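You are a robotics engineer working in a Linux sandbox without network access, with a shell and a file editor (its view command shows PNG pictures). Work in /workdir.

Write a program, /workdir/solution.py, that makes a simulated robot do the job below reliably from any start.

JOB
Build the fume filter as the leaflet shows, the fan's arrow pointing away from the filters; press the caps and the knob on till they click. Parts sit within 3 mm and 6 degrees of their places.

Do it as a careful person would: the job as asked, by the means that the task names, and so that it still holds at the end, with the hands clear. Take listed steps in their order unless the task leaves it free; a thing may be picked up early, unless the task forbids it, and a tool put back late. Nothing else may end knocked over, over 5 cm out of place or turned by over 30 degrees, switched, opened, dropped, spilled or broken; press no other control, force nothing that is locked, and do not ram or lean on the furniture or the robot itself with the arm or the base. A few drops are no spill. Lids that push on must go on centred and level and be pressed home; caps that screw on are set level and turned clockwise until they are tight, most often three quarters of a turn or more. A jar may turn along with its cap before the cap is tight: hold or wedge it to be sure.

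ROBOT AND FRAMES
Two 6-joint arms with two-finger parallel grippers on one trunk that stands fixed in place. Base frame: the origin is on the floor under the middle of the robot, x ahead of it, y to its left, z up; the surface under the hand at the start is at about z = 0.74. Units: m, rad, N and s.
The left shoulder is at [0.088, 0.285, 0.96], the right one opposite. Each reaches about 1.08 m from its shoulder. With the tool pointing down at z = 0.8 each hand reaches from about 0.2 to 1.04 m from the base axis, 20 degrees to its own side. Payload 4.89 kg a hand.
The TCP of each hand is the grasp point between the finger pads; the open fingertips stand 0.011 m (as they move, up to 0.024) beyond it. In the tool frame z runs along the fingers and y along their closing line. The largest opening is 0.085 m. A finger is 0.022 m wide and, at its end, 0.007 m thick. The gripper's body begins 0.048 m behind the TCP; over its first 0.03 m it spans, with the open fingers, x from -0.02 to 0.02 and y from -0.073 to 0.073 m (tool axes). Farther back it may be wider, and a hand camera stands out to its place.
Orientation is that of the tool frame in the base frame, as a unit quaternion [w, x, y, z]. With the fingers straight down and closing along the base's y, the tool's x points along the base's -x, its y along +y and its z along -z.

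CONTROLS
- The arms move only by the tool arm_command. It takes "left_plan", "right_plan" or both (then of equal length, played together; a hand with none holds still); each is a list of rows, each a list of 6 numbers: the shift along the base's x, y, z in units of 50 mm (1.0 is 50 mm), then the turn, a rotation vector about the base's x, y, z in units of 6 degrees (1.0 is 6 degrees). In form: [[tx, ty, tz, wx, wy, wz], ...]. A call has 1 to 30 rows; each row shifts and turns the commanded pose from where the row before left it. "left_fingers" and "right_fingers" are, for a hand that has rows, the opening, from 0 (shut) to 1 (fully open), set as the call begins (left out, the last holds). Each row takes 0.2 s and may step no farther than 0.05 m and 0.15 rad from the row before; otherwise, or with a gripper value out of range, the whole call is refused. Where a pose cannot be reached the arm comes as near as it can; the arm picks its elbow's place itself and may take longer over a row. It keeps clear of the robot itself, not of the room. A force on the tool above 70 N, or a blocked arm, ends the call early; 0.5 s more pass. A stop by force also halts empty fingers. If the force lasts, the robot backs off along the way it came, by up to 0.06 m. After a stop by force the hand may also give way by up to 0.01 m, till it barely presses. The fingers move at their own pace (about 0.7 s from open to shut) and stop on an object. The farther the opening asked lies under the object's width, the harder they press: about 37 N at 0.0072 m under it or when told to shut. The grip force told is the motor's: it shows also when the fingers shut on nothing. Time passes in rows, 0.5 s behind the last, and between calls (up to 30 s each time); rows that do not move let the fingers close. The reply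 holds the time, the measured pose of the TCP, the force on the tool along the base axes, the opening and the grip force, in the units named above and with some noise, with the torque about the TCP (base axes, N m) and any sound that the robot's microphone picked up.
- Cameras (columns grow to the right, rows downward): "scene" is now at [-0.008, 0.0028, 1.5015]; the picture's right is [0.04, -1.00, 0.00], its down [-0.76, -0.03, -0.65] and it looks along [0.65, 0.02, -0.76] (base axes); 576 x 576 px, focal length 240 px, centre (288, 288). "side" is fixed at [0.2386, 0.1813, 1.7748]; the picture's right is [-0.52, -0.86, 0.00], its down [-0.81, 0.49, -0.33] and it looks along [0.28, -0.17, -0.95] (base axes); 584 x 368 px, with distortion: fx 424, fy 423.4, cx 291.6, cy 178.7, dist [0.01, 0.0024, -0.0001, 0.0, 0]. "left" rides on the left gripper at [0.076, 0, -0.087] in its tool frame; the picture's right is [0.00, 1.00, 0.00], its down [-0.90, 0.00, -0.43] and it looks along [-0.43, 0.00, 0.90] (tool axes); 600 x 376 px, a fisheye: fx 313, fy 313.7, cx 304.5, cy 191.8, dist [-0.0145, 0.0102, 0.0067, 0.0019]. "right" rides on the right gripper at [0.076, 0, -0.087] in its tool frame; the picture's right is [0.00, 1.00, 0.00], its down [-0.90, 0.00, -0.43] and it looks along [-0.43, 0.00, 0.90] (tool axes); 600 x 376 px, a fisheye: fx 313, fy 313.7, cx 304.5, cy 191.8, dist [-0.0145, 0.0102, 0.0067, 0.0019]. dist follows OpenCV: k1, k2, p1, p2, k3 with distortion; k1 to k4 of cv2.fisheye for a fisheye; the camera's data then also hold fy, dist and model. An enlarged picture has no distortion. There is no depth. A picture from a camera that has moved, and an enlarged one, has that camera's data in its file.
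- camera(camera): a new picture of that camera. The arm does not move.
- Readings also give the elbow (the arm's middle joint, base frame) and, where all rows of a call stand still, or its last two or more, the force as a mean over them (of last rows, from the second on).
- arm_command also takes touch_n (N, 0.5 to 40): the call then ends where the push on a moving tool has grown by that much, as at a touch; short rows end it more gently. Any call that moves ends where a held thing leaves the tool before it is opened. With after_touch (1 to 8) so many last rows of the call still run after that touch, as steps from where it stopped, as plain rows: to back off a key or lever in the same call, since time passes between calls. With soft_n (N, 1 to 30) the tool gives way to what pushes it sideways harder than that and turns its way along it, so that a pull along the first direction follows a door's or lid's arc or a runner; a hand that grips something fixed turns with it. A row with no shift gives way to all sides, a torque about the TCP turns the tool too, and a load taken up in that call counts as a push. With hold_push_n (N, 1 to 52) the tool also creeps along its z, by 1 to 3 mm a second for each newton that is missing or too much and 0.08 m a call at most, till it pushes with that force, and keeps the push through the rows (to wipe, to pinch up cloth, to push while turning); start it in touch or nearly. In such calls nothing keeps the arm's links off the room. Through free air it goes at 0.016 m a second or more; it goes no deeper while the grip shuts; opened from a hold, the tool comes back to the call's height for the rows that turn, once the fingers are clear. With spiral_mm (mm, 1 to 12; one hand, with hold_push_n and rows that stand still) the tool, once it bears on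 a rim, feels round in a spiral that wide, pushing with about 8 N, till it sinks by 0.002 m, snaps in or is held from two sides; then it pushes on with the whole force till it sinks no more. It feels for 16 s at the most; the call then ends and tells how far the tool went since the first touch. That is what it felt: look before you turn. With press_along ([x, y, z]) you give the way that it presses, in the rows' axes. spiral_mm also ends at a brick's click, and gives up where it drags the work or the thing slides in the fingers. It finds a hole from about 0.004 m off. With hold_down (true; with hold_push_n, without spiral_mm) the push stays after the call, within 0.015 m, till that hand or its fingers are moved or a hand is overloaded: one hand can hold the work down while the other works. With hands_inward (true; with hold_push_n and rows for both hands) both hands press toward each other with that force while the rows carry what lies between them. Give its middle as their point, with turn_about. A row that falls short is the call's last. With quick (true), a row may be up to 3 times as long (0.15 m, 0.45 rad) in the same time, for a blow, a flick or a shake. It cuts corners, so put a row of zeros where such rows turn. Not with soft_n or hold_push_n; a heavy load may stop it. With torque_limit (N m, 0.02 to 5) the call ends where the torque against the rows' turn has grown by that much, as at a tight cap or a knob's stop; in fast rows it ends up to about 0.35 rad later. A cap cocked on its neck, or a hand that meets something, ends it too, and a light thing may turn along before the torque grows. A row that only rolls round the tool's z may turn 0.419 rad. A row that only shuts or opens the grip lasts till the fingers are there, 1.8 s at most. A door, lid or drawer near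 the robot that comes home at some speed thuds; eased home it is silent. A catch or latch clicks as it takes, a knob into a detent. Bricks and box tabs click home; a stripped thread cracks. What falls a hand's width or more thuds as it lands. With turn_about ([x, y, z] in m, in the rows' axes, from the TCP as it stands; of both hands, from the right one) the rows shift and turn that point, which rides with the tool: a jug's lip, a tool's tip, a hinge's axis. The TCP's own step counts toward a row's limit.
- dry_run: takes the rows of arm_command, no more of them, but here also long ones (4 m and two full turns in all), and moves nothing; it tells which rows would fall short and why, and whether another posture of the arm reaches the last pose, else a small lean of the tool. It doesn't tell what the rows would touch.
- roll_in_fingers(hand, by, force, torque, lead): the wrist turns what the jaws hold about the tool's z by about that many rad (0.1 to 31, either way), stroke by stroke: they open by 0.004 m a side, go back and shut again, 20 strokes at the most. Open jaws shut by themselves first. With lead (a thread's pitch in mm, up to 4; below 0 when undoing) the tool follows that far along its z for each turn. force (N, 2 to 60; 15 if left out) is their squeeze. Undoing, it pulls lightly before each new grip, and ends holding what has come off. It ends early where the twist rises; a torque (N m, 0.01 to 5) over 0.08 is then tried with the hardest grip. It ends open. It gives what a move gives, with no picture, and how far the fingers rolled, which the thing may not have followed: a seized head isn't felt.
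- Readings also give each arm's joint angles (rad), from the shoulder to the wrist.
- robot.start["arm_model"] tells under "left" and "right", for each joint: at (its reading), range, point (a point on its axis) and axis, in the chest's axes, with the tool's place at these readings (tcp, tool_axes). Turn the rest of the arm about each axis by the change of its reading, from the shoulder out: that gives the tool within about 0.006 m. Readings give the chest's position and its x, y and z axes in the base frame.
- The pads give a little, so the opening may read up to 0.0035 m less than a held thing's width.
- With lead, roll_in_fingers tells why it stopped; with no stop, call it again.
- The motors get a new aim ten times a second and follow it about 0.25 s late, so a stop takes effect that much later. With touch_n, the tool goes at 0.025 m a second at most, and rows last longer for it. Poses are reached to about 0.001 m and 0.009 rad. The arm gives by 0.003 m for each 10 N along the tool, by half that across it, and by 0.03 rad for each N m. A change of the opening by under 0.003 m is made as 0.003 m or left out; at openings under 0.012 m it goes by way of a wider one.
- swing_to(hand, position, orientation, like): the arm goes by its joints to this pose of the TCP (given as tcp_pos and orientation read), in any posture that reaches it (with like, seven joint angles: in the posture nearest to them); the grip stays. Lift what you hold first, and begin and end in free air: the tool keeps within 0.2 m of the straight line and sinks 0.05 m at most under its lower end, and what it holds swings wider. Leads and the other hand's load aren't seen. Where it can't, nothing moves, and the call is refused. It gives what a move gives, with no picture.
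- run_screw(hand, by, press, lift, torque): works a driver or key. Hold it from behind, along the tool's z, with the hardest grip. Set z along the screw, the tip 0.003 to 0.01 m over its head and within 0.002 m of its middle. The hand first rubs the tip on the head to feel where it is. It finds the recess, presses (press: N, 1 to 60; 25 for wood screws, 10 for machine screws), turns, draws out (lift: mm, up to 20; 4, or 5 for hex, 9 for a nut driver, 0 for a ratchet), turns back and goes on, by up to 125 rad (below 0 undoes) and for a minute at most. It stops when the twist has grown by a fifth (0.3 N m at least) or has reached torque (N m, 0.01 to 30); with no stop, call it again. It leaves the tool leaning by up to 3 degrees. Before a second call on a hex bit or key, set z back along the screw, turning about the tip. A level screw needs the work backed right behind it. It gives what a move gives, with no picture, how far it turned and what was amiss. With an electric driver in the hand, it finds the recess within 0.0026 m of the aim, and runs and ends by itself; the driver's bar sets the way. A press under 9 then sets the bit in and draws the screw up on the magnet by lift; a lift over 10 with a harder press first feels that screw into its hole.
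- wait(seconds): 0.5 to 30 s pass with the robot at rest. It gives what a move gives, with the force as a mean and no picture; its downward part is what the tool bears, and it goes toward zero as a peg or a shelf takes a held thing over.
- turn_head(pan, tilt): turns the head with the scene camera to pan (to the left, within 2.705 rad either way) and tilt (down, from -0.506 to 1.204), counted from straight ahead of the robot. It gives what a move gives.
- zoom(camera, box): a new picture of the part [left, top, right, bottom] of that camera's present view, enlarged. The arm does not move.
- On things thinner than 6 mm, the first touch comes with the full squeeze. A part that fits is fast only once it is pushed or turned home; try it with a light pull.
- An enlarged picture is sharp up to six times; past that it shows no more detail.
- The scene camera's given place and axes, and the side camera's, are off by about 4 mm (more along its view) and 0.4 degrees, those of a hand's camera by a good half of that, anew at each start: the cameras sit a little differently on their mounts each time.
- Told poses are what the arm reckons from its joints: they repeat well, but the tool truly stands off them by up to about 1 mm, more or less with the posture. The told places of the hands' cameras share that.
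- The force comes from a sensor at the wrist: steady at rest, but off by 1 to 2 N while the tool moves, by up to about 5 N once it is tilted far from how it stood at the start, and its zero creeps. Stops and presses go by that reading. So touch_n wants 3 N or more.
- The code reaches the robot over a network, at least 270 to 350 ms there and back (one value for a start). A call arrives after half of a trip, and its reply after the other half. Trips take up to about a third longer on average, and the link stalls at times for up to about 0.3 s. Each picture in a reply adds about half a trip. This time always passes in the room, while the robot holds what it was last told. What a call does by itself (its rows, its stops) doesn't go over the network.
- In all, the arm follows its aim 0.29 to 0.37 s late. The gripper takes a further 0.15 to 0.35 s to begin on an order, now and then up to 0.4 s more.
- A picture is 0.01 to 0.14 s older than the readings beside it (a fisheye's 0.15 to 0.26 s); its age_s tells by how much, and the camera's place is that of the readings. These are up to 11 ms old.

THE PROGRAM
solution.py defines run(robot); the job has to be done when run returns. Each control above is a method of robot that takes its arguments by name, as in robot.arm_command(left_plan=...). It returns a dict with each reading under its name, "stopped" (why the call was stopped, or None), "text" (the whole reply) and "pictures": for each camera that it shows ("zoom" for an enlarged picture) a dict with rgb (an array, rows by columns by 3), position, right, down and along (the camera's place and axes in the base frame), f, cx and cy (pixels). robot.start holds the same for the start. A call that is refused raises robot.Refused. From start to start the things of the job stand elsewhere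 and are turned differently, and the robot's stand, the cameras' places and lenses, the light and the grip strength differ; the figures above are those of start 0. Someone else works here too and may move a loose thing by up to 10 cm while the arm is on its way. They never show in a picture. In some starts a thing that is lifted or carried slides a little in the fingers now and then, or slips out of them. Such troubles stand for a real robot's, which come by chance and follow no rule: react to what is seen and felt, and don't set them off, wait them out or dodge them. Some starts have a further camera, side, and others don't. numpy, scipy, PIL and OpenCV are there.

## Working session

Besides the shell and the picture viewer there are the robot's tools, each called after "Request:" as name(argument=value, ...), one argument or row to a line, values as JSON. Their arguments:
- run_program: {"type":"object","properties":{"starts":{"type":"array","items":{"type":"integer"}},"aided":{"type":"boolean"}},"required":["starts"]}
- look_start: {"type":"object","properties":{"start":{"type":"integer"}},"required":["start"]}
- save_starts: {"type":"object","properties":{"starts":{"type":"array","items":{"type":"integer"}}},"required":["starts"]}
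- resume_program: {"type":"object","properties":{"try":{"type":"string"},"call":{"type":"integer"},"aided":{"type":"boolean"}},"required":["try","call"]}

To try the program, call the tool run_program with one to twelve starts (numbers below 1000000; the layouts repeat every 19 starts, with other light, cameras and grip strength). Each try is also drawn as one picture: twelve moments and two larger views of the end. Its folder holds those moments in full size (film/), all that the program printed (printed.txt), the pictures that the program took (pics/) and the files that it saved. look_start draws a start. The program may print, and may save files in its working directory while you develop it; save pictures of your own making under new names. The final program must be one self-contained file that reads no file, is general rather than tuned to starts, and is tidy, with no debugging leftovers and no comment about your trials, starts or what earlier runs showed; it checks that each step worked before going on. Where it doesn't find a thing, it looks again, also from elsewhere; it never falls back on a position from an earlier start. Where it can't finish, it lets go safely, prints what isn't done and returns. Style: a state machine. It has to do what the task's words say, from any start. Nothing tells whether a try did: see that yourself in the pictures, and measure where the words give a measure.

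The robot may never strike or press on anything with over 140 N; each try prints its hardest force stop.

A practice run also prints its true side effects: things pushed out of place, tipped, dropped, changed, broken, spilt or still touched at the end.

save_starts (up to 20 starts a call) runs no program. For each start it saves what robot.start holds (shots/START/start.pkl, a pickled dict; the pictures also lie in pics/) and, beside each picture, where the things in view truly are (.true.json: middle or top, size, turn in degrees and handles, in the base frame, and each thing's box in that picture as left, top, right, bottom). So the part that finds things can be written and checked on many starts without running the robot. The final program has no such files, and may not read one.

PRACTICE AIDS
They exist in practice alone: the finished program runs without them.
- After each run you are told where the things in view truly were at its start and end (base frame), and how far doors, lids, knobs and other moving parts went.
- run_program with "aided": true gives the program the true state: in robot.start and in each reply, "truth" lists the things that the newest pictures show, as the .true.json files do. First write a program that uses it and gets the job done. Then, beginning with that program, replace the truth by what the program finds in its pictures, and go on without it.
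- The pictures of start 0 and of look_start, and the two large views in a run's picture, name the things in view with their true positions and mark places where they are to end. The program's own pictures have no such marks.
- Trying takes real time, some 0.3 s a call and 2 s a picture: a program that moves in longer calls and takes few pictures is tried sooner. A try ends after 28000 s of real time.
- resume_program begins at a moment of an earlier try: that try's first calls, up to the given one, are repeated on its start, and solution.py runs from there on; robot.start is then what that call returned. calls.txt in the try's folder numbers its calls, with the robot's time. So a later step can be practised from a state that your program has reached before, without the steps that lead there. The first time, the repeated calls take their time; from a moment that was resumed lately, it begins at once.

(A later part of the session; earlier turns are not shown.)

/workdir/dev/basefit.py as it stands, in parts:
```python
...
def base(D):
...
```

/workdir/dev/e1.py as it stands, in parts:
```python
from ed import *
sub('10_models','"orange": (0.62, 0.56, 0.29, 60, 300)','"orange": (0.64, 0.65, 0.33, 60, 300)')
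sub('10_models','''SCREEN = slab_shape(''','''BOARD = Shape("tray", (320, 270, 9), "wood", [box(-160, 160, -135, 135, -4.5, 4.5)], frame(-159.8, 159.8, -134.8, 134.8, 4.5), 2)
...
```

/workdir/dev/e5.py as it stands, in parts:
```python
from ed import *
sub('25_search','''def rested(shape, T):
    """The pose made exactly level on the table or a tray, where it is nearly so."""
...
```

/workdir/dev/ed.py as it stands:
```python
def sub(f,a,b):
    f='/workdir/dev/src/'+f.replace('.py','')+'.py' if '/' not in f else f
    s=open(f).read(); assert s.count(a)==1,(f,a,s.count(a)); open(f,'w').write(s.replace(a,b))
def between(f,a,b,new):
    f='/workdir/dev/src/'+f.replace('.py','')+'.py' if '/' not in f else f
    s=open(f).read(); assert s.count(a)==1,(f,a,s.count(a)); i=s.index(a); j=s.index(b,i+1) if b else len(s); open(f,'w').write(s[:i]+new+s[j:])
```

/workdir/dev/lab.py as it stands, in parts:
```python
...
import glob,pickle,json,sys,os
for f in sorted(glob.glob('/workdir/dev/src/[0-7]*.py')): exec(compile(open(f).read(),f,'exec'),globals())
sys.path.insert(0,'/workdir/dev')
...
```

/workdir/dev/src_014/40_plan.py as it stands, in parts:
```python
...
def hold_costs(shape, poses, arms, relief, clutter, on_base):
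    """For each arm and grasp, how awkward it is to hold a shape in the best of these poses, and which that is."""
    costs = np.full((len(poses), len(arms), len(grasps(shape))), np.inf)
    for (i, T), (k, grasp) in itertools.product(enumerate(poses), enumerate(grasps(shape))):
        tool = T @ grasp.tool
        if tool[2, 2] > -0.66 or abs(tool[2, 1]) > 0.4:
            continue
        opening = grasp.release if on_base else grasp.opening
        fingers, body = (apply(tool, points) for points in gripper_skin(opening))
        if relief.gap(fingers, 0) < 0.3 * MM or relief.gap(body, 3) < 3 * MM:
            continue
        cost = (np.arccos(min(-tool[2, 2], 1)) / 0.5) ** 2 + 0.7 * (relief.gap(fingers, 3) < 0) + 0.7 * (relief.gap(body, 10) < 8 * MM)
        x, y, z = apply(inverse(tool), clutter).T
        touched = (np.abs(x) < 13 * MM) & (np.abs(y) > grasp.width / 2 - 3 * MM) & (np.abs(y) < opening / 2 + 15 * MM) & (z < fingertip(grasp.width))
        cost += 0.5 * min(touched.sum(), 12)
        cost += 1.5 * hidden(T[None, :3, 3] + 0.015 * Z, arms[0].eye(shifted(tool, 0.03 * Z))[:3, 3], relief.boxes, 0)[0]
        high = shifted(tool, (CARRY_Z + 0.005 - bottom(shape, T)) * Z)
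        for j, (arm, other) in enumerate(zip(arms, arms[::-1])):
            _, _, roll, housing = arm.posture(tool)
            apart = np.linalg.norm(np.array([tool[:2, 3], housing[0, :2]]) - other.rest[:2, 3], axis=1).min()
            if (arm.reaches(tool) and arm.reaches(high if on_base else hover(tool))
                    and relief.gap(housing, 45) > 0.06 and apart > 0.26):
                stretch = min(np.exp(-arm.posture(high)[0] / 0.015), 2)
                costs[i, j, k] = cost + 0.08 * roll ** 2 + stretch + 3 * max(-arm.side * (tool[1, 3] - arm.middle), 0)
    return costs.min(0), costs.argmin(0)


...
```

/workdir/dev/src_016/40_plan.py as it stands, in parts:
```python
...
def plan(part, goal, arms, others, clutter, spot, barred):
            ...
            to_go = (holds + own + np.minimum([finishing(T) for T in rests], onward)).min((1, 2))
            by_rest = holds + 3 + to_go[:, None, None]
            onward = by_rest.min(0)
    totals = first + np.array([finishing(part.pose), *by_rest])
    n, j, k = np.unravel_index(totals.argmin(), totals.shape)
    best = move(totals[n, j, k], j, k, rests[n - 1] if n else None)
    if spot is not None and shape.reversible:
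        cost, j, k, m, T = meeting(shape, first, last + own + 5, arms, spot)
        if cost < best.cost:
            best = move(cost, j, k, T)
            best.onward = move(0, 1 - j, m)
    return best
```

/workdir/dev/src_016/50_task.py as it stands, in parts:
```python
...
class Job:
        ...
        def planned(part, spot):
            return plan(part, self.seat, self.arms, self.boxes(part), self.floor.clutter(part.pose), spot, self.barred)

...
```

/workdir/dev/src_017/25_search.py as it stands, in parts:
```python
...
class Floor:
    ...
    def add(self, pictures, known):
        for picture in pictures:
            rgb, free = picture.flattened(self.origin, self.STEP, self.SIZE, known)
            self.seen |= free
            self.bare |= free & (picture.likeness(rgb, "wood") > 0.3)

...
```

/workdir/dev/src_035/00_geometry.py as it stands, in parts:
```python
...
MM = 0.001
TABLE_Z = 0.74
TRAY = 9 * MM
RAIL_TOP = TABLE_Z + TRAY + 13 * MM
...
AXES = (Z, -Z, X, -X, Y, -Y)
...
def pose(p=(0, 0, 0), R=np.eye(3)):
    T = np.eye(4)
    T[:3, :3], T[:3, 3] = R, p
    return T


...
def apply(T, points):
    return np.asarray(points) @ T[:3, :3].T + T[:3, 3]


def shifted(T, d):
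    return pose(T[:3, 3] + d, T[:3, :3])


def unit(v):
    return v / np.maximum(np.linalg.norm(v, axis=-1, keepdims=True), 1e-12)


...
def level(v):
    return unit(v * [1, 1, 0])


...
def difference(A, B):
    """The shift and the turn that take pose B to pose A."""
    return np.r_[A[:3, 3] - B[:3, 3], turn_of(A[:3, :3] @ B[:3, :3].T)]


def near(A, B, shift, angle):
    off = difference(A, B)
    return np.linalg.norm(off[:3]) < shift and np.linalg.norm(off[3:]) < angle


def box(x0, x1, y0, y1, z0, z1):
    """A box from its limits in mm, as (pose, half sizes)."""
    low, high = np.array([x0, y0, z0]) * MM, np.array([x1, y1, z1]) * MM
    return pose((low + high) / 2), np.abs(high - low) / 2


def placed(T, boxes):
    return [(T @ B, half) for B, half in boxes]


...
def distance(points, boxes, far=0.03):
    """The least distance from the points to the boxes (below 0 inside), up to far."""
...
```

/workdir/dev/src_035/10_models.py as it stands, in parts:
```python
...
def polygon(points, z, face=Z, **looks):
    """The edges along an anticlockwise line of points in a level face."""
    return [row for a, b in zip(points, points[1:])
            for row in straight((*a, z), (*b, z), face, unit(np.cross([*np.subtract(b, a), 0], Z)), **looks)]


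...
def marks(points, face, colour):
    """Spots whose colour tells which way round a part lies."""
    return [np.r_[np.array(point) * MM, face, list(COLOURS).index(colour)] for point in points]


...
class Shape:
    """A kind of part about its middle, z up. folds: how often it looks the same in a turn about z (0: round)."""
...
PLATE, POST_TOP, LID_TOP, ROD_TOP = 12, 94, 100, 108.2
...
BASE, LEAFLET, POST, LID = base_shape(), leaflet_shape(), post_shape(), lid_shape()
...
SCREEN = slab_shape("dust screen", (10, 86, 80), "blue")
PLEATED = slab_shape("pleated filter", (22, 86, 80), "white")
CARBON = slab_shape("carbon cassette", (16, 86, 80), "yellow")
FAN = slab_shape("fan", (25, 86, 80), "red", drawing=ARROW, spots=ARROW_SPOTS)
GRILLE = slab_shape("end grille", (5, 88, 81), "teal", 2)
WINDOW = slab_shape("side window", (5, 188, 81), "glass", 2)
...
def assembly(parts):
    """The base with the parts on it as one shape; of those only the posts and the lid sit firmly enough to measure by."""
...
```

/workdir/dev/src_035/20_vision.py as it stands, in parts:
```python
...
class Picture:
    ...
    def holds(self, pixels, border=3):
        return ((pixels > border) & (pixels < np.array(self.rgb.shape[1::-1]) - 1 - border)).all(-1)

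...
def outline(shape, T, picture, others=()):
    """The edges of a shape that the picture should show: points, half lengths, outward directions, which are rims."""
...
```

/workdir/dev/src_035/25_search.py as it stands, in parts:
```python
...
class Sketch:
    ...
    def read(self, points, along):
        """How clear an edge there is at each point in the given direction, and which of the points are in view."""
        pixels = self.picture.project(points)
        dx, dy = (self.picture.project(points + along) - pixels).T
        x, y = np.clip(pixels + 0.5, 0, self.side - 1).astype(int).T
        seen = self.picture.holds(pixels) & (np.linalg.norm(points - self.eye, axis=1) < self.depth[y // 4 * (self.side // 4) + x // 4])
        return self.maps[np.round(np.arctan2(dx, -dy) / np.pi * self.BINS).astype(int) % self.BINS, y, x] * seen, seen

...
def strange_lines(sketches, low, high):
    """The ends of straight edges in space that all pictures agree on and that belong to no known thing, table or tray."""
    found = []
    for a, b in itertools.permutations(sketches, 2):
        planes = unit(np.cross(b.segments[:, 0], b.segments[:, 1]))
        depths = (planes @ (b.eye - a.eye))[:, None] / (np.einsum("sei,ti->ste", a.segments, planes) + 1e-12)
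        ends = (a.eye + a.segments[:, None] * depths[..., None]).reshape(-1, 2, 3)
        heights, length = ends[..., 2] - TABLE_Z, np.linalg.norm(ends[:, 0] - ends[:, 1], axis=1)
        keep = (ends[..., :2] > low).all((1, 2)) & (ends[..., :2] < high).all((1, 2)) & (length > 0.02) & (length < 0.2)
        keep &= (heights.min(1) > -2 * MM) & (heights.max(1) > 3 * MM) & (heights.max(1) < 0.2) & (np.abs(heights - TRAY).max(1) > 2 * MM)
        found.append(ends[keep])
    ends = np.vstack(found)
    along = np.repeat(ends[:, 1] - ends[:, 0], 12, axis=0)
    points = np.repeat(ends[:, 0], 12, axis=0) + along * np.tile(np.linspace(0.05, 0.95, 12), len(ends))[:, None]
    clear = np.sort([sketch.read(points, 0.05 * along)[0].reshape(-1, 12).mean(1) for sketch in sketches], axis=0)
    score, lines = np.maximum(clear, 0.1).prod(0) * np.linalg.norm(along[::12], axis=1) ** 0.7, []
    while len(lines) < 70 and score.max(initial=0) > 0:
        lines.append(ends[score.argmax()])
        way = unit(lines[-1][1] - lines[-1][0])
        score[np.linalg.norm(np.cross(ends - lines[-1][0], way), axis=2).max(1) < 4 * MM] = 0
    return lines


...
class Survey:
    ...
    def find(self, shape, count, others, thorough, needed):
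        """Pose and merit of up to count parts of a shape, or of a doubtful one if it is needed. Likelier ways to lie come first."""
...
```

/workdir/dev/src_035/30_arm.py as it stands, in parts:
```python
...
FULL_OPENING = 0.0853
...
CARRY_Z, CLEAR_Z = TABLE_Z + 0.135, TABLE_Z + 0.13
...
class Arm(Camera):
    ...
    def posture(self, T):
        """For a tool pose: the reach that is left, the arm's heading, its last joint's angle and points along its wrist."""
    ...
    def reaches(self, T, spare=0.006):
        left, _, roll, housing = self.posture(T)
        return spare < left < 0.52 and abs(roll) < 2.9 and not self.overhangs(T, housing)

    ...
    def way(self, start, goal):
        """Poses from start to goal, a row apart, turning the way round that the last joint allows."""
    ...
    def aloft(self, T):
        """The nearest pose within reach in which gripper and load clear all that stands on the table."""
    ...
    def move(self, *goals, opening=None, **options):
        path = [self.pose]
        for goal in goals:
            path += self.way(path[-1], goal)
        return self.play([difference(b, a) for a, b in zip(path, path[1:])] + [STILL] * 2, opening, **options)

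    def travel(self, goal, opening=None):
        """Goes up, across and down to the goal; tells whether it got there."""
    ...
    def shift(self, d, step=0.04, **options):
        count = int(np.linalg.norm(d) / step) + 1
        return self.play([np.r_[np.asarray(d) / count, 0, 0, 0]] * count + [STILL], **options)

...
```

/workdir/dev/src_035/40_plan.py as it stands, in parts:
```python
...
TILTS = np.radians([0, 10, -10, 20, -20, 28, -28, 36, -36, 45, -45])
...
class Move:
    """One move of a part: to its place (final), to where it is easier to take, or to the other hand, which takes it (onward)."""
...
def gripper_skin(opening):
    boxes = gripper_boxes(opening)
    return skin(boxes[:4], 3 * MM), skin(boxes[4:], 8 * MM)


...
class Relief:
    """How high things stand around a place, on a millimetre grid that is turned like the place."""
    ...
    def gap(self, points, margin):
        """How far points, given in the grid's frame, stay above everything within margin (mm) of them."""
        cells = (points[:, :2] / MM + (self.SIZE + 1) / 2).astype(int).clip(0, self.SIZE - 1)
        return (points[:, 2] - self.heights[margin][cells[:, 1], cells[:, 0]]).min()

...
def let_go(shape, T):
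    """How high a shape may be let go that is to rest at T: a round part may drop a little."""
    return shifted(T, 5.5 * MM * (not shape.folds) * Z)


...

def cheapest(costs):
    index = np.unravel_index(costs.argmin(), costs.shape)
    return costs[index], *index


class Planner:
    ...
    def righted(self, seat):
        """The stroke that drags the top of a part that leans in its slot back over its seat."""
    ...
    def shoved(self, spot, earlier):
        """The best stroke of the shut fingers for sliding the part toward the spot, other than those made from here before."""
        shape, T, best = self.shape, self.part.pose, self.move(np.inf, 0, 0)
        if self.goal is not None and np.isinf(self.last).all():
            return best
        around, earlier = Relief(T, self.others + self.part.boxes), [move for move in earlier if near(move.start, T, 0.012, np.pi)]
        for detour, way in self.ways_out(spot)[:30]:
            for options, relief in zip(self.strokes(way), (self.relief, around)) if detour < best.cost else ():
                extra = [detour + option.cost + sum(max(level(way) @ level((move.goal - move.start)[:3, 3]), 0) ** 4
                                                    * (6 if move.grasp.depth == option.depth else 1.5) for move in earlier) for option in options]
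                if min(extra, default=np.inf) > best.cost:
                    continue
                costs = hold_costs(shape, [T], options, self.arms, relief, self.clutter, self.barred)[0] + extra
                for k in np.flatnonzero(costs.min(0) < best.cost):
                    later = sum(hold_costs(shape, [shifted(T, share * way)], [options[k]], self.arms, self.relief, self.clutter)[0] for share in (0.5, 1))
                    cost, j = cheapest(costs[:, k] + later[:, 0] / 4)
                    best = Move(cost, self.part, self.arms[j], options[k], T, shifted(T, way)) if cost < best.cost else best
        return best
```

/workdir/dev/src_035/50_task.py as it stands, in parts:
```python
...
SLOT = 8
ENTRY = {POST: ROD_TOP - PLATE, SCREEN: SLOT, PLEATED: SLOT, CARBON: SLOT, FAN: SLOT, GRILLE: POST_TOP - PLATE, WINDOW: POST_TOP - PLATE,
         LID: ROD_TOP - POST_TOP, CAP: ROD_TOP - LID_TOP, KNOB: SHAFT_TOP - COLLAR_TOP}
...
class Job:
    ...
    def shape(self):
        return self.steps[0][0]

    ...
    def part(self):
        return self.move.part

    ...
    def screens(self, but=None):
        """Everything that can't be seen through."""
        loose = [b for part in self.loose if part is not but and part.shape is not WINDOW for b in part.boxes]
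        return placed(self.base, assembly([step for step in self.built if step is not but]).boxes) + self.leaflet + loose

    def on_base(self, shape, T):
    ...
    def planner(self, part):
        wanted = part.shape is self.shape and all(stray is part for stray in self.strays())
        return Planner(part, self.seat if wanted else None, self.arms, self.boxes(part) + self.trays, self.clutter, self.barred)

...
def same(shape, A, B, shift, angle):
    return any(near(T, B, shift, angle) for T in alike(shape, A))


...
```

```bash
cd /workdir/dev && cat > wrap.py <<'EOF'
import ast, io, glob, tokenize, re, sys
W = 120
def split_tuples(src):
    lines = src.split('\n')
    for node in sorted((n for n in ast.walk(ast.parse(src)) if isinstance(n, ast.Assign)), key=lambda n: -n.lineno):
        line = lines[node.lineno - 1]
        if node.lineno != node.end_lineno or len(line) <= W or len(node.targets) != 1: continue
        t, v = node.targets[0], node.value
        if not (isinstance(t, ast.Tuple) and isinstance(v, ast.Tuple) and len(t.elts) == len(v.elts)): continue
        seg = lambda n: ast.get_source_segment(src, n)
        best = None
        for k in range(1, len(t.elts)):
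            first = {ast.unparse(e) for e in t.elts[:k]}
            used = {ast.unparse(n) for e in v.elts[k:] for n in ast.walk(e) if isinstance(n, (ast.Name, ast.Attribute))}
            if first & used: continue
            out = [' ' * node.col_offset + ', '.join(map(seg, a)) + ' = ' + ', '.join(map(seg, b)) for a, b in ((t.elts[:k], v.elts[:k]), (t.elts[k:], v.elts[k:]))]
            if best is None or max(map(len, out)) < max(map(len, best)): best = out
        if best:
            print('SPLIT', *best, sep='\n'); lines[node.lineno - 1:node.lineno] = best
    return '\n'.join(lines)
PRI = {'for': 0, 'if': 1.5, 'else': 1.6, 'or': 1, 'and': 1.2, ',': 1, '+': 3, '-': 3, '*': 4, '&': 2.5, '/': 4.5, '@': 6}
def wrap_once(src, skip):
    lines = src.split('\n'); stack = []; cands = {}
    toks = list(tokenize.generate_tokens(io.StringIO(src).readline))
    for i, t in enumerate(toks):
        if t.type == tokenize.OP and t.string in '([{': stack.append(t.end[1])
        elif t.type == tokenize.OP and t.string in ')]}': stack.pop()
        elif stack and t.string in PRI and t.type in (tokenize.OP, tokenize.NAME):
            line = lines[t.start[0] - 1]
            col = t.end[1] + 1 if t.string == ',' else t.start[1]
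            if t.string != ',' and not (line[col - 1] == ' ' and line[t.end[1]:t.end[1] + 1] == ' '): continue
            if not line[:col].strip() or not line[col:].strip(): continue
            cands.setdefault(t.start[0], []).append((col, stack[-1], len(stack), t.string))
    for n, line in enumerate(lines, 1):
        if len(line) > W and line not in skip:
            opts = []
            for col, indent, depth, s in cands.get(n, []):
                a, b = line[:col].rstrip(), ' ' * indent + line[col:]
                if len(a) <= W and len(b) <= W and col > indent + 8:
                    opts.append((depth * 5 + PRI[s] + 0.02 * max(len(a), len(b)) + (len(b.strip()) < 14) * 4, a, b))
            if not opts: skip.add(line); continue
            _, a, b = min(opts); print('WRAP', a, b, sep='\n'); lines[n - 1:n] = [a, b]
            return '\n'.join(lines)
    return src
for f in sorted(glob.glob('src/[0-7]*.py')):
    src = split_tuples(open(f).read()); ref = ast.dump(ast.parse(src)); skip = set()
    while (new := wrap_once(src, skip)) != src: src = new
    assert ast.dump(ast.parse(src)) == ref
    for line in skip: print('LEFT', f, line, sep='\n')
    if 'write' in sys.argv: open(f, 'w').write(src)
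EOF
python3 wrap.py > /tmp/wrap.txt; grep -c SPLIT /tmp/wrap.txt; grep -c WRAP /tmp/wrap.txt; grep -c LEFT /tmp/wrap.txt; grep -A2 WRAP /tmp/wrap.txt | grep -v -e '^WRAP' -e '^--'; grep -A2 LEFT /tmp/wrap.txt | grep -v -e '^LEFT' -e '^--' -e '^src'
```

```text
10
62
30
    return polygon([(x0, y0), (x1, y0), (x1, y1), (x0, y1), (x0, y0)],
                   z - radius * face[2], face, radius=radius, **looks)
    return [row for a, b in itertools.product((-X, X), (-Y, Y))
            for p in [np.array([x, y, 0]) + (half - radius) * (a + b)]
    return [edge(np.array([x, y, z]) + radius * d, np.cross(Z, d) * radius * 1.5 / count, face, d, **looks)
            for d in around]
        for line in ([(10, -8.7), (10, -3.5)], [(10, 3.5), (10, 8.7)],
                     [(8.3, 3.1), (9.8, 3.1)], [(9.8, -3.1), (8.3, -3.1)],
        edges += straight((-x, s * (y - cut), t * z), (x, s * (y - cut), t * z),
                          t * Z, unit(s * Y + t * Z * (cut > 0)), 2.4)
    return Shape("lid", (224, 124, 28), "teal",
                 [box(-112, 112, -62, 62, -14, -8), box(-37.5, 37.5, -6.5, 6.5, -8, 13)], edges, 2)
ARROW_SPOTS = (marks([(-3, 0, 40), (2.3, 7, 40), (2.3, -7, 40)], Z, "white")
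               + marks([(-2.3, 8, 40), (-2.3, -8, 40)], Z, "red")
BOARD = Shape("tray", (320, 270, 9), "wood", [box(-160, 160, -135, 135, -4.5, 4.5)],
              frame(-159.8, 159.8, -134.8, 134.8, 4.5), 2)
    rgb = np.median(np.vstack([picture.sample(picture.project(points)[None])[0][picture.shows(points)]
                               for picture in pictures]), 0)
                values += list(picture.likeness(inside, shape.colour)
                               * (1 - 0.5 * picture.likeness(outside, shape.colour)))
        scores[k, hopeful] = (np.sqrt(sharp) * flat[places + inside, layer]
                              * (1 - 0.7 * flat[places + outside, layer] ** 2)).mean(1)
        beside = [cv2.remap(contrast, (pixels + s * normal).astype(np.float32), None, cv2.INTER_LINEAR)
                  for s in (-1, 1)]
        self.depth = entry(self.eye, self.rays(pixels[2::4, 2::4].reshape(-1, 2)),
                           picture.blockers + list(others), 1 * MM)
            spread = np.maximum.reduce([cv2.dilate(own, np.ones((n, n))) * share
                                        for n, share in ((3, 1), (5, 0.75), (7, 0.45), (11, 0.2))])
        return unit(np.c_[(pixels - self.picture.centre) / self.picture.f,
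                          np.ones(len(pixels))] @ self.picture.pose[:3, :3].T)
        seen = self.picture.holds(pixels) & (np.linalg.norm(points - self.eye,
                                                            axis=1) < self.depth[y // 4 * (self.side // 4) + x // 4])
        keep &= (heights.min(1) > -2
                 * MM) & (heights.max(1) > 3 * MM) & (heights.max(1) < 0.2) & (np.abs(heights - TRAY).max(1) > 2 * MM)
            score, places, turns = best(places[copies] + jolt[:, :3] * 0.6,
                                        turn(jolt[:, 3:] * 0.6 / half.max()) @ turns[copies], 10)
    return [(s, T) for i, (s, T) in enumerate(poses)
            if all(np.linalg.norm(T[:3, 3] - K[:3, 3]) > 3 * MM for _, K in poses[:i])][:count]
    T, support = max((fit(BOARD, T, pictures, (20, 20, 0.1, 0.02, 0.02, 4), others) for T in starts),
                     key=lambda found: found[1])
    points = np.c_[(np.mgrid[:count, :count][::-1].reshape(2, -1).T - count / 2) * step + T[:2, 3],
                   np.full(count ** 2, RAIL_TOP)]
        found = found & free & ((warmth < np.median(warmth[free])
                                 - 0.13) | (rgb[..., 0] < dark * np.median(rgb[free, 0])))
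                if self.accept(shape, start, 3 * MM) and not any(merit > sure and near(start, T, 0.012, np.pi)
                                                                 for T, merit in kept):
        self.clicked |= any("heard" in line and ("snap" in line or "click" in line)
                            for line in reply["text"].splitlines())
        clear = all(self.reaches(T) and apply(T, points)[:, 2].min() > RAIL_TOP + 6 * MM
                    and distance(apply(T, points), boxes) > 0.015
    for (closing,
         up), tilt in itertools.product([(s * Y, up) for s in (1, -1) for up in AXES[:4]] + [(Z, X), (-Z, X)], TILTS):
        for depth, beyond, cost in [(2 * top - (2.5 - share) * MM, 11 - 7 * share,
                                     0)] + [(top + MM, 1, 1.5)] * int(share == 1):
            if (abs(slide) + 8) * MM < abs(side @ half) and distance(apply(tool, gripper_skin(width)[1]),
                                                                     shape.boxes) > 2 * MM:
    inside = np.minimum.reduce([11 * MM - np.abs(x), grasp.opening / 2 + 13 * MM - np.abs(y),
                                np.abs(y) - grasp.width / 2, fingertip(grasp.width) - z])
    screens = [(B, half)
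               for B, half in relief.boxes if distance(poses[0][None, :3, 3] + 0.05 * Z, [(B, half)], 1) < 0.1]
    ups = [Z] if shape in (LID, POST) else [up for up in AXES
                                            if shape.half[up == 0].min() > 4.5 * MM] if shape.folds else [Z, X]
    poses = [pose(spot + abs(up @ shape.half) * Z, turn(yaw * Z) @ upended(up))
             for up in ups for yaw in np.radians(np.arange(0, 360, 30))]
            self.last, self.ending = hold_costs(shape, goals, self.grasps, arms, Relief(goal, others),
                                                on_base=True, limit=9 * shape.folds)
        holding = functools.partial(hold_costs, options=self.grasps, arms=self.arms,
                                    relief=relief, limit=1.6 + (shape.half.min() < 0.007))
        puts = np.array([holding(shape, [let_go(shape, T)])[0]
                         for T in rests]) if self.barred or not shape.folds else takes
        by_rest = puts + (np.inf if self.goal is not None
                          else np.array([2.0 * (T[2, 2] < 0.9) for T in rests])[:, None, None])
        foot = Relief(T, self.part.boxes).heights[0][middle - 130:middle + 131,
                                                     middle - 130:middle + 131] > TABLE_Z + MM
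            return tuple(((apply(self.relief.to_grid, points)[..., 1::-1] / MM + middle)
                          / step).round().astype(int).clip(0, len(toil) - 1).T)
        for angle, length in itertools.product(np.radians(np.arange(0, 360, 15)),
                                               (0.025, 0.05) if self.shape.folds else (0.025,)):
            drags += [Grasp(inverse(T) @ poking(top, R), 0, 0.03, off + 14 * slope + 3 * (not shape.folds))
                      for R in turns]
            behind[2] -= self.relief.gap(apply(self.relief.to_grid, behind + np.outer(np.linspace(0, 1, 9), way)),
                                         10) - 2 * MM
                                                    * (6 if move.grasp.depth == option.depth else 1.5)
                                                    for move in earlier) for option in options]
                    later = sum(hold_costs(shape, [shifted(T, share * way)], [options[k]], self.arms,
                                           self.relief, self.clutter)[0] for share in (0.5, 1))
                    best = Move(cost, self.part, self.arms[j], options[k], T,
                                shifted(T, way)) if cost < best.cost else best
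ENTRY = {POST: ROD_TOP - PLATE, SCREEN: SLOT, PLEATED: SLOT, CARBON: SLOT,
         FAN: SLOT, GRILLE: POST_TOP - PLATE, WINDOW: POST_TOP - PLATE,
        print("Not done: " + ", ".join(shape.name for shape, _ in self.steps)
              if self.steps else "The fume filter is built.")
        return placed(self.base, built) + self.leaflet + [b for part in self.loose if part is not but
                                                          for b in part.boxes]
        return placed(self.base,
                      assembly([step for step in self.built if step is not but]).boxes) + self.leaflet + loose
        denied = [same(shape, T, K, 0.01, 0.14 if shape.folds else 0.2)
                  for other, K in self.phantoms if other is shape and near(T, K, 0.012, np.pi)]
        return Planner(part, self.seat if wanted else None, self.arms,
                       self.boxes(part) + self.trays, self.clutter, self.barred)
        planners = sorted(map(self.planner, parts),
                          key=lambda planner: planner.direct.cost + 3 * (planner.part.merit < SURE))
            if planner.shape is shape and ENTRY[shape] == SLOT and same(shape, planner.part.pose,
                                                                        self.base @ at, 0.012, 0.3):
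        yield min((planner.shoved(self.free_spot(planner.part), self.shoves) for planner in planners),
                  key=lambda move: move.cost)
            posts = sorted((T for shape, T in self.built if shape is POST),
                           key=lambda T: abs((T[:3, 3] - at[:3, 3]) @ at[:3, 0]))
            tops = {20} | {LID_TOP if self.shape in (CAP, KNOB) else POST_TOP - 1
                           for shape, _ in self.built if shape is not POST}
                found = survey.find(shape, missing, self.screens(), self.ready,
                                    self.ready and shape is self.shape and not known)
        T, support = fit(assembly(self.built), self.base, pictures,
                         (spread, spread, 0.7, 0.05, 0.05, spread / 2.5), others)
                      for _, T in likely_places(shape, np.eye(3), TABLE_Z + bottom(shape, at),
                                                pictures, (0.4, -0.4), (1.1, 0.4), count=4)
        arm.travel(arm.aloft(shifted(tool, max(CARRY_Z - tool[2, 3] + 0.03, 0.06) / tool[2, 2] * tool[:3, 2])),
                   FULL_OPENING)
            reverse, merit = sight(part.shape, part.pose @ pose(R=turn(np.pi * X)),
                                   pictures, spread, self.screens(part))
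            arm.shift(way + distance(apply(arm.pose, np.vstack(gripper_skin(0))), self.part.boxes) * level(way),
                      0.004, touch_n=6)
        costs, which = hold_costs(shape, [let_go(shape, T) for T in rests],
                                  [move.grasp], self.arms, Relief(pose(spot), others))
    """Known by the line where it stands on the table; it leans back from there and faces the robot within 30 degrees."""
    """The base with the parts on it as one shape; of those only the posts and the lid sit firmly enough to measure by."""
    """Points on top of the trays' rails and pins around a place: what looks grey near its top, and grey or dark at its foot."""
    """The ends of straight edges in space that all pictures agree on and that belong to no known thing, table or tray."""
    """Rough poses of a box-like shape that lies any way at all: hung by one of its edges on each line and swung around it."""
    """How well a round part shows a dark bore in its lower end and none in its upper; None where neither end is in view."""
    """How well the pictures show a shape's colours: on its upper face or, for glass and round parts, within its outline."""
        """Pose and merit of up to count parts of a shape, or of a doubtful one if it is needed. Likelier ways to lie come first."""
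    """A picture's edges, as straight segments and as a map for each direction, and how far it sees before known things."""
        """Goes straight to the goal if load, hand and wrist clear the boxes and the trays' rails all the way; tells whether it did."""
    """An arm with its gripper and camera. load holds the boxes of what it carries, in the tool frame; width is the opening on it."""
        """For a tool pose: the reach that is left, the arm's heading, its last joint's angle and points along its wrist."""
        """Pushes down, harder step by step, till something clicks. The arm gives away from its shoulder, so the push leans toward it."""
        """Short slides of the part, each with how much harder it makes the easiest way over the table to the spot; the best first."""
        """The best stroke of the shut fingers for sliding the part toward the spot, other than those made from here before."""
    """One move of a part: to its place (final), to where it is easier to take, or to the other hand, which takes it (onward)."""
    """For each arm and grasp (whose own cost is below the limit), how awkward it is to hold a shape in the best of these poses, and which that is."""
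                awkward = abs(slide - slides[0]) / 32 + (width > 0.05) + 2 * (depth < full) + 2 * abs(tilt) * (full < 0.015)
        """Measures the held part and the base in the same view. A window, seen edge on, needs the other hand's view too."""
        """Notes the step as done. A post's rod places it better than a picture does, so only its turn is taken as seen."""
        """Whether a part can be there: not inside something else, not in the air, and not where a closer look has shown none."""
        """Where the held part belongs, turned as planned. A panel belongs between its two posts, wherever they stand."""
        """Closes the fingers, checks the width of what they hold and lifts it, by feel where it might be fast on the base."""
        return self.check if self.move.final and np.linalg.norm(difference(fallen, self.seat)[:2]) < 5 * MM else self.search
        """Tells whether the base is about where it was. A fainter match will do once the head has seen it there twice."""
        """Follows the parts that were pushed, forgets those that are gone, and looks around a point for the missing ones."""
        """Stands the part on the table, for another grasp or the other hand. A round part could roll away, so it goes there low."""
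        """The part has slipped out, into its place or elsewhere. The fingers may have shut on a rod instead, so they open first."""
        """The easiest move for one of these parts. They are shoved if they can't be taken or the fingers keep missing them."""
        """Looks whether the part sits in its place, stands too high or isn't there. A cap or the knob must have clicked as well."""
```

```bash
cd /workdir/dev && cat > tidy1.py <<'EOF'
from ed import sub
import glob
D = {
"Known by the line where it stands on the table; it leans back from there and faces the robot within 30 degrees.": "Known by the line where it stands; it leans back from there and faces the robot within 30 degrees.",
"The base with the parts on it as one shape; of those only the posts and the lid sit firmly enough to measure by.": "The base with the parts on it as one shape; only the posts and the lid sit firmly enough to measure by.",
"Points on top of the trays' rails and pins around a place: what looks grey near its top, and grey or dark at its foot.": "Points on the trays' rails and pins around a place: what is grey near its top, and grey or dark at its foot.",
"The ends of straight edges in space that all pictures agree on and that belong to no known thing, table or tray.": "The ends of straight edges in space that all pictures agree on and that belong to nothing known.",
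"Rough poses of a box-like shape that lies any way at all: hung by one of its edges on each line and swung around it.": "Rough poses of a box-like shape that lies any way at all: hung by an edge on each line and swung around it.",
"How well a round part shows a dark bore in its lower end and none in its upper; None where neither end is in view.": "How well a round part shows a dark bore in its lower end and none in its upper; None if no end is in view.",
"How well the pictures show a shape's colours: on its upper face or, for glass and round parts, within its outline.": "How well the pictures show a shape's colours: on its upper face or, for glass and round parts, along its rim.",
"Pose and merit of up to count parts of a shape, or of a doubtful one if it is needed. Likelier ways to lie come first.": "Pose and merit of up to count parts of a shape, or of a doubtful one if it is needed.",
"A picture's edges, as straight segments and as a map for each direction, and how far it sees before known things.": "A picture's edges, as straight segments and as a map for each direction, and how far its view is free.",
"Goes straight to the goal if load, hand and wrist clear the boxes and the trays' rails all the way; tells whether it did.": "Goes straight to the goal if load, hand and wrist clear the boxes and the rails; tells whether it did.",
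"An arm with its gripper and camera. load holds the boxes of what it carries, in the tool frame; width is the opening on it.": "An arm with its gripper and camera.\n\n    load holds the boxes of what it carries, in the tool frame; width is the opening on that.\n    ",
"For a tool pose: the reach that is left, the arm's heading, its last joint's angle and points along its wrist.": "For a tool pose: the reach left, the arm's heading, its last joint's angle and points along its wrist.",
"Pushes down, harder step by step, till something clicks. The arm gives away from its shoulder, so the push leans toward it.": "Pushes down, harder step by step, till something clicks.\n\n        Under load the arm gives away from its shoulder, so the push leans toward it.\n        ",
"Short slides of the part, each with how much harder it makes the easiest way over the table to the spot; the best first.": "Short slides of the part, the best first, each with the detour it makes on the way to the spot.",
"The best stroke of the shut fingers for sliding the part toward the spot, other than those made from here before.": "The best stroke of the shut fingers for sliding the part toward the spot, unlike those tried from here.",
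"One move of a part: to its place (final), to where it is easier to take, or to the other hand, which takes it (onward).": "One move of a part: to its place (final), to where it is easier to take, or to the other hand (onward).",
"For each arm and grasp (whose own cost is below the limit), how awkward it is to hold a shape in the best of these poses, and which that is.": "For each arm and grasp, how awkward it is to hold a shape in the best of these poses, and which that is.\n\n    Grasps whose own cost lies over the limit are left out.\n    ",
"Measures the held part and the base in the same view. A window, seen edge on, needs the other hand's view too.": "Measures the held part and the base in one view. A window, seen edge on, needs the other hand's too.",
"Notes the step as done. A post's rod places it better than a picture does, so only its turn is taken as seen.": "Notes the step as done. A post's rod fixes its place, so only its turn is taken as seen.",
"Whether a part can be there: not inside something else, not in the air, and not where a closer look has shown none.": "Whether a part can be there: not inside something, not in the air, not where a closer look showed none.",
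"Where the held part belongs, turned as planned. A panel belongs between its two posts, wherever they stand.": "Where the held part belongs, turned as planned. A panel belongs between its two posts as they stand.",
"Closes the fingers, checks the width of what they hold and lifts it, by feel where it might be fast on the base.": "Closes the fingers, checks the width of what they hold and lifts it, by feel where it might be fast.",
"Tells whether the base is about where it was. A fainter match will do once the head has seen it there twice.": "Tells whether the base is about where it was. A fainter match will do once the head has seen it twice.",
"Follows the parts that were pushed, forgets those that are gone, and looks around a point for the missing ones.": "Follows parts that were pushed, forgets those that are gone, and looks around a point for missing ones.",
"Stands the part on the table, for another grasp or the other hand. A round part could roll away, so it goes there low.": "Stands the part on the table, for another grasp or the other hand. What could roll away goes there low.",
"The part has slipped out, into its place or elsewhere. The fingers may have shut on a rod instead, so they open first.": "The part has slipped out, into its place or elsewhere. The fingers open first: they may hold a rod now.",
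"The easiest move for one of these parts. They are shoved if they can't be taken or the fingers keep missing them.": "The easiest move for one of these parts; a shove if they can't be taken or the fingers keep missing.",
"Looks whether the part sits in its place, stands too high or isn't there. A cap or the knob must have clicked as well.": "Looks whether the part sits in its place, stands too high or is gone. Caps and knob must have clicked.",
}
for a, b in D.items():
    fs = [f for f in glob.glob('/workdir/dev/src/[0-7]*.py') if a in open(f).read()]; assert len(fs) == 1, a
    sub(fs[0], a, b)
f = '10_models'
sub(f, '''    return polygon([(x0, y0), (x1, y0), (x1, y1), (x0, y1), (x0, y0)], z - radius * face[2], face, radius=radius, **looks)
''', '''    points = [(x0, y0), (x1, y0), (x1, y1), (x0, y1), (x0, y0)]
    return polygon(points, z - radius * face[2], face, radius=radius, **looks)
''')
sub(f, '''        for line in ([(10, -8.7), (10, -3.5)], [(10, 3.5), (10, 8.7)], [(8.3, 3.1), (9.8, 3.1)], [(9.8, -3.1), (8.3, -3.1)],
                     [(5.6, 3.6), (7.2, 5.1)], [(7.2, -5.1), (5.6, -3.6)]):''', '''        for line in ([(10, -8.7), (10, -3.5)], [(10, 3.5), (10, 8.7)], [(8.3, 3.1), (9.8, 3.1)],
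                     [(9.8, -3.1), (8.3, -3.1)], [(5.6, 3.6), (7.2, 5.1)], [(7.2, -5.1), (5.6, -3.6)]):''')
sub(f, '''    return Shape("lid", (224, 124, 28), "teal", [box(-112, 112, -62, 62, -14, -8), box(-37.5, 37.5, -6.5, 6.5, -8, 13)], edges, 2)
''', '''    boxes = [box(-112, 112, -62, 62, -14, -8), box(-37.5, 37.5, -6.5, 6.5, -8, 13)]
    return Shape("lid", (224, 124, 28), "teal", boxes, edges, 2)
''')
sub(f, '''ARROW_SPOTS = (marks([(-3, 0, 40), (2.3, 7, 40), (2.3, -7, 40)], Z, "white") + marks([(-2.3, 8, 40), (-2.3, -8, 40)], Z, "red")
               + marks([(0, 0, -40)], -Z, "red") + marks([(0, 43, 0)], Y, "red") + marks([(0, -43, 0)], -Y, "red"))''',
'''ARROW_SPOTS = (marks([(-3, 0, 40), (2.3, 7, 40), (2.3, -7, 40)], Z, "white")
               + marks([(-2.3, 8, 40), (-2.3, -8, 40)], Z, "red") + marks([(0, 0, -40)], -Z, "red")
               + marks([(0, 43, 0)], Y, "red") + marks([(0, -43, 0)], -Y, "red"))''')
f = '25_search'
sub(f, '''        return unit(np.c_[(pixels - self.picture.centre) / self.picture.f, np.ones(len(pixels))] @ self.picture.pose[:3, :3].T)
''', '''        local = np.c_[(pixels - self.picture.centre) / self.picture.f, np.ones(len(pixels))]
        return unit(local @ self.picture.pose[:3, :3].T)
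''')
sub(f, '''        seen = self.picture.holds(pixels) & (np.linalg.norm(points - self.eye, axis=1) < self.depth[y // 4 * (self.side // 4) + x // 4])
''', '''        free = self.depth[y // 4 * (self.side // 4) + x // 4]
        seen = self.picture.holds(pixels) & (np.linalg.norm(points - self.eye, axis=1) < free)
''')
sub(f, '''        keep &= (heights.min(1) > -2 * MM) & (heights.max(1) > 3 * MM) & (heights.max(1) < 0.2) & (np.abs(heights - TRAY).max(1) > 2 * MM)
''', '''        keep &= (heights.min(1) > -2 * MM) & (heights.max(1) > 3 * MM) & (heights.max(1) < 0.2)
        keep &= np.abs(heights - TRAY).max(1) > 2 * MM
''')
sub(f, '''        found = found & free & ((warmth < np.median(warmth[free]) - 0.13) | (rgb[..., 0] < dark * np.median(rgb[free, 0])))
''', '''        grey = warmth < np.median(warmth[free]) - 0.13
        found = found & free & (grey | (rgb[..., 0] < dark * np.median(rgb[free, 0])))
''')
sub(f, '''                if self.accept(shape, start, 3 * MM) and not any(merit > sure and near(start, T, 0.012, np.pi) for T, merit in kept):
''', '''                known = any(merit > sure and near(start, T, 0.012, np.pi) for T, merit in kept)
                if not known and self.accept(shape, start, 3 * MM):
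''')
f = '30_arm'
sub(f, '''        clear = all(self.reaches(T) and apply(T, points)[:, 2].min() > RAIL_TOP + 6 * MM and distance(apply(T, points), boxes) > 0.015
                    and distance(self.posture(T)[3], boxes, 0.1) > 0.09 for T in self.way(self.pose, goal))''',
'''        clear = all(self.reaches(T) and apply(T, points)[:, 2].min() > RAIL_TOP + 6 * MM
                    and distance(apply(T, points), boxes) > 0.015 and distance(self.posture(T)[3], boxes, 0.1) > 0.09
                    for T in self.way(self.pose, goal))''')
f = '40_plan'
sub(f, '''    for (closing, up), tilt in itertools.product([(s * Y, up) for s in (1, -1) for up in AXES[:4]] + [(Z, X), (-Z, X)], TILTS):
''', '''    holds = [(s * Y, up) for s in (1, -1) for up in AXES[:4]] + [(Z, X), (-Z, X)]
    for (closing, up), tilt in itertools.product(holds, TILTS):
''')
sub(f, '''        for depth, beyond, cost in [(2 * top - (2.5 - share) * MM, 11 - 7 * share, 0)] + [(top + MM, 1, 1.5)] * int(share == 1):
''', '''        deep, shallow = (2 * top - (2.5 - share) * MM, 11 - 7 * share, 0), (top + MM, 1, 1.5)
        for depth, beyond, cost in (deep, shallow) if share == 1 else (deep,):
''')
sub(f, '''            if (abs(slide) + 8) * MM < abs(side @ half) and distance(apply(tool, gripper_skin(width)[1]), shape.boxes) > 2 * MM:
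                awkward = abs(slide - slides[0]) / 32 + (width > 0.05) + 2 * (depth < full) + 2 * abs(tilt) * (full < 0.015)
''', '''            if ((abs(slide) + 8) * MM < abs(side @ half)
                    and distance(apply(tool, gripper_skin(width)[1]), shape.boxes) > 2 * MM):
                awkward = abs(slide - slides[0]) / 32 + (width > 0.05) + 2 * (depth < full)
                awkward += 2 * abs(tilt) * (full < 0.015)
''')
sub(f, '''    screens = [(B, half) for B, half in relief.boxes if distance(poses[0][None, :3, 3] + 0.05 * Z, [(B, half)], 1) < 0.1]
''', '''    screens = [b for b in relief.boxes if distance(poses[0][None, :3, 3] + 0.05 * Z, [b], 1) < 0.1]
''')
sub(f, '''    ups = [Z] if shape in (LID, POST) else [up for up in AXES if shape.half[up == 0].min() > 4.5 * MM] if shape.folds else [Z, X]
''', '''    steady = [up for up in AXES if shape.half[up == 0].min() > 4.5 * MM]
    ups = [Z] if shape in (LID, POST) else steady if shape.folds else [Z, X]
''')
sub(f, '''        puts = np.array([holding(shape, [let_go(shape, T)])[0] for T in rests]) if self.barred or not shape.folds else takes
''', '''        puts = takes
        if self.barred or not shape.folds:
            puts = np.array([holding(shape, [let_go(shape, T)])[0] for T in rests])
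''')
sub(f, '''        foot = Relief(T, self.part.boxes).heights[0][middle - 130:middle + 131, middle - 130:middle + 131] > TABLE_Z + MM
''', '''        around = np.s_[middle - 130:middle + 131]
        foot = Relief(T, self.part.boxes).heights[0][around, around] > TABLE_Z + MM
''')
sub(f, '''            return tuple(((apply(self.relief.to_grid, points)[..., 1::-1] / MM + middle) / step).round().astype(int).clip(0, len(toil) - 1).T)
''', '''            places = (apply(self.relief.to_grid, points)[..., 1::-1] / MM + middle) / step
            return tuple(places.round().astype(int).clip(0, len(toil) - 1).T)
''')
sub(f, '''        found = []
        for angle, length in itertools.product(np.radians(np.arange(0, 360, 15)), (0.025, 0.05) if self.shape.folds else (0.025,)):
''', '''        found, lengths = [], (0.025, 0.05) if self.shape.folds else (0.025,)
        for angle, length in itertools.product(np.radians(np.arange(0, 360, 15)), lengths):
''')
sub(f, '''            behind[2] -= self.relief.gap(apply(self.relief.to_grid, behind + np.outer(np.linspace(0, 1, 9), way)), 10) - 2 * MM
''', '''            track = behind + np.outer(np.linspace(0, 1, 9), way)
            behind[2] -= self.relief.gap(apply(self.relief.to_grid, track), 10) - 2 * MM
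''')
sub(f, '''                extra = [detour + option.cost + sum(max(level(way) @ level((move.goal - move.start)[:3, 3]), 0) ** 4
                                                    * (6 if move.grasp.depth == option.depth else 1.5) for move in earlier) for option in options]
''', '''                extra = [detour + option.cost + repeated(way, option, earlier) for option in options]
''')
sub(f, '''def cheapest(costs):''', '''def repeated(way, grasp, earlier):
    """How much a stroke is like the earlier ones."""
    return sum(max(level(way) @ level((move.goal - move.start)[:3, 3]), 0) ** 4
               * (6 if move.grasp.depth == grasp.depth else 1.5) for move in earlier)


def cheapest(costs):''')
sub(f, '''                    best = Move(cost, self.part, self.arms[j], options[k], T, shifted(T, way)) if cost < best.cost else best
''', '''                    if cost < best.cost:
                        best = Move(cost, self.part, self.arms[j], options[k], T, shifted(T, way))
''')
f = '50_task'
sub(f, '''ENTRY = {POST: ROD_TOP - PLATE, SCREEN: SLOT, PLEATED: SLOT, CARBON: SLOT, FAN: SLOT, GRILLE: POST_TOP - PLATE, WINDOW: POST_TOP - PLATE,
''', '''ENTRY = {POST: ROD_TOP - PLATE, SCREEN: SLOT, PLEATED: SLOT, CARBON: SLOT, FAN: SLOT,
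         GRILLE: POST_TOP - PLATE, WINDOW: POST_TOP - PLATE,
''')
sub(f, '''        print("Not done: " + ", ".join(shape.name for shape, _ in self.steps) if self.steps else "The fume filter is built.")
''', '''        left = ", ".join(shape.name for shape, _ in self.steps)
        print(f"Not done: {left}." if left else "The fume filter is built.")
''')
sub(f, '''        return placed(self.base, built) + self.leaflet + [b for part in self.loose if part is not but for b in part.boxes]
''', '''        loose = [b for part in self.loose if part is not but for b in part.boxes]
        return placed(self.base, built) + self.leaflet + loose
''')
sub(f, '''        loose = [b for part in self.loose if part is not but and part.shape is not WINDOW for b in part.boxes]
        return placed(self.base, assembly([step for step in self.built if step is not but]).boxes) + self.leaflet + loose
''', '''        built = assembly([step for step in self.built if step is not but]).boxes
        loose = [b for part in self.loose if part is not but and part.shape is not WINDOW for b in part.boxes]
        return placed(self.base, built) + self.leaflet + loose
''')
sub(f, '''            if planner.shape is shape and ENTRY[shape] == SLOT and same(shape, planner.part.pose, self.base @ at, 0.012, 0.3):
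                yield planner.righted(self.base @ at)
''', '''            seat = self.base @ at
            if planner.shape is shape and ENTRY[shape] == SLOT and same(shape, planner.part.pose, seat, 0.012, 0.3):
                yield planner.righted(seat)
''')
sub(f, '''                found = survey.find(shape, missing, self.screens(), self.ready, self.ready and shape is self.shape and not known)
''', '''                needed = self.ready and shape is self.shape and not known
                found = survey.find(shape, missing, self.screens(), self.ready, needed)
''')
sub(f, '''        arm.travel(arm.aloft(shifted(tool, max(CARRY_Z - tool[2, 3] + 0.03, 0.06) / tool[2, 2] * tool[:3, 2])), FULL_OPENING)
''', '''        rise = max(CARRY_Z - tool[2, 3] + 0.03, 0.06)
        arm.travel(arm.aloft(shifted(tool, rise / tool[2, 2] * tool[:3, 2])), FULL_OPENING)
''')
sub(f, '''            arm.shift(way + distance(apply(arm.pose, np.vstack(gripper_skin(0))), self.part.boxes) * level(way), 0.004, touch_n=6)
''', '''            gap = distance(apply(arm.pose, np.vstack(gripper_skin(0))), self.part.boxes)
            arm.shift(way + gap * level(way), 0.004, touch_n=6)
''')
sub(f, '''        return self.check if self.move.final and np.linalg.norm(difference(fallen, self.seat)[:2]) < 5 * MM else self.search
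''', '''        over_seat = self.move.final and np.linalg.norm(difference(fallen, self.seat)[:2]) < 5 * MM
        return self.check if over_seat else self.search
''')
EOF
PYTHONPATH=. python3 tidy1.py && python3 wrap.py write > /tmp/wrap.txt; grep -A2 SPLIT /tmp/wrap.txt | grep -v -e '^SPLIT' -e '^--'; grep -A2 LEFT /tmp/wrap.txt | grep -v -e '^LEFT' -e '^--' -e '^src'; awk 'length>120' src/[0-7]*.py | wc -l
```

```text
            copies = np.arange(300) % len(places)
            jolt = rng.normal(size=(300, 6)) * size * (np.arange(300) >= len(places))[:, None]
    centre = shape.boxes[0][0][:3, 3]
    half = np.abs(corners(shape.boxes[:1 + (shape is not LID)]) - shape.boxes[0][0][:3, 3]).max(0)
        pixels = np.mgrid[:self.side, :self.side][::-1].transpose(1, 2, 0)
        normal = np.dstack([np.cos(angle), np.sin(angle)])
    origin = np.r_[np.array(low) - radius, middle + top]
    size = tuple(((np.subtract(high, low) + 2 * radius) / step).astype(int))
        around = Relief(T, self.others + self.part.boxes)
        earlier = [move for move in earlier if near(move.start, T, 0.012, np.pi)]
        down = unit(give.tool[:3, 2] + take.tool[:3, 2])
        across = unit(give.tool[:3, 2] - take.tool[:3, 2]) * arms[j].side
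        side, width = np.cross(up, closing), 2 * abs(closing @ shape.half)
        top, share = abs(up @ shape.half), abs(tilt) / TILTS.max()
        pictures = [arm.look(corners(part.boxes), 0.03)]
        spread = (4, 4, 1, 1.5, 1.5, 4) if part.merit > SURE else (4, 4, 2, 3, 3, 4)
        others = self.boxes(part) + self.trays
        offsets = itertools.product(range(-190, -135, 10), (0, -25, 25, -50, 50, -80, 80))
        self.leaflet, self.trays, self.loose, self.built = [], [], [], []
        self.barred, self.shoves, self.phantoms = [], [], []
0
```

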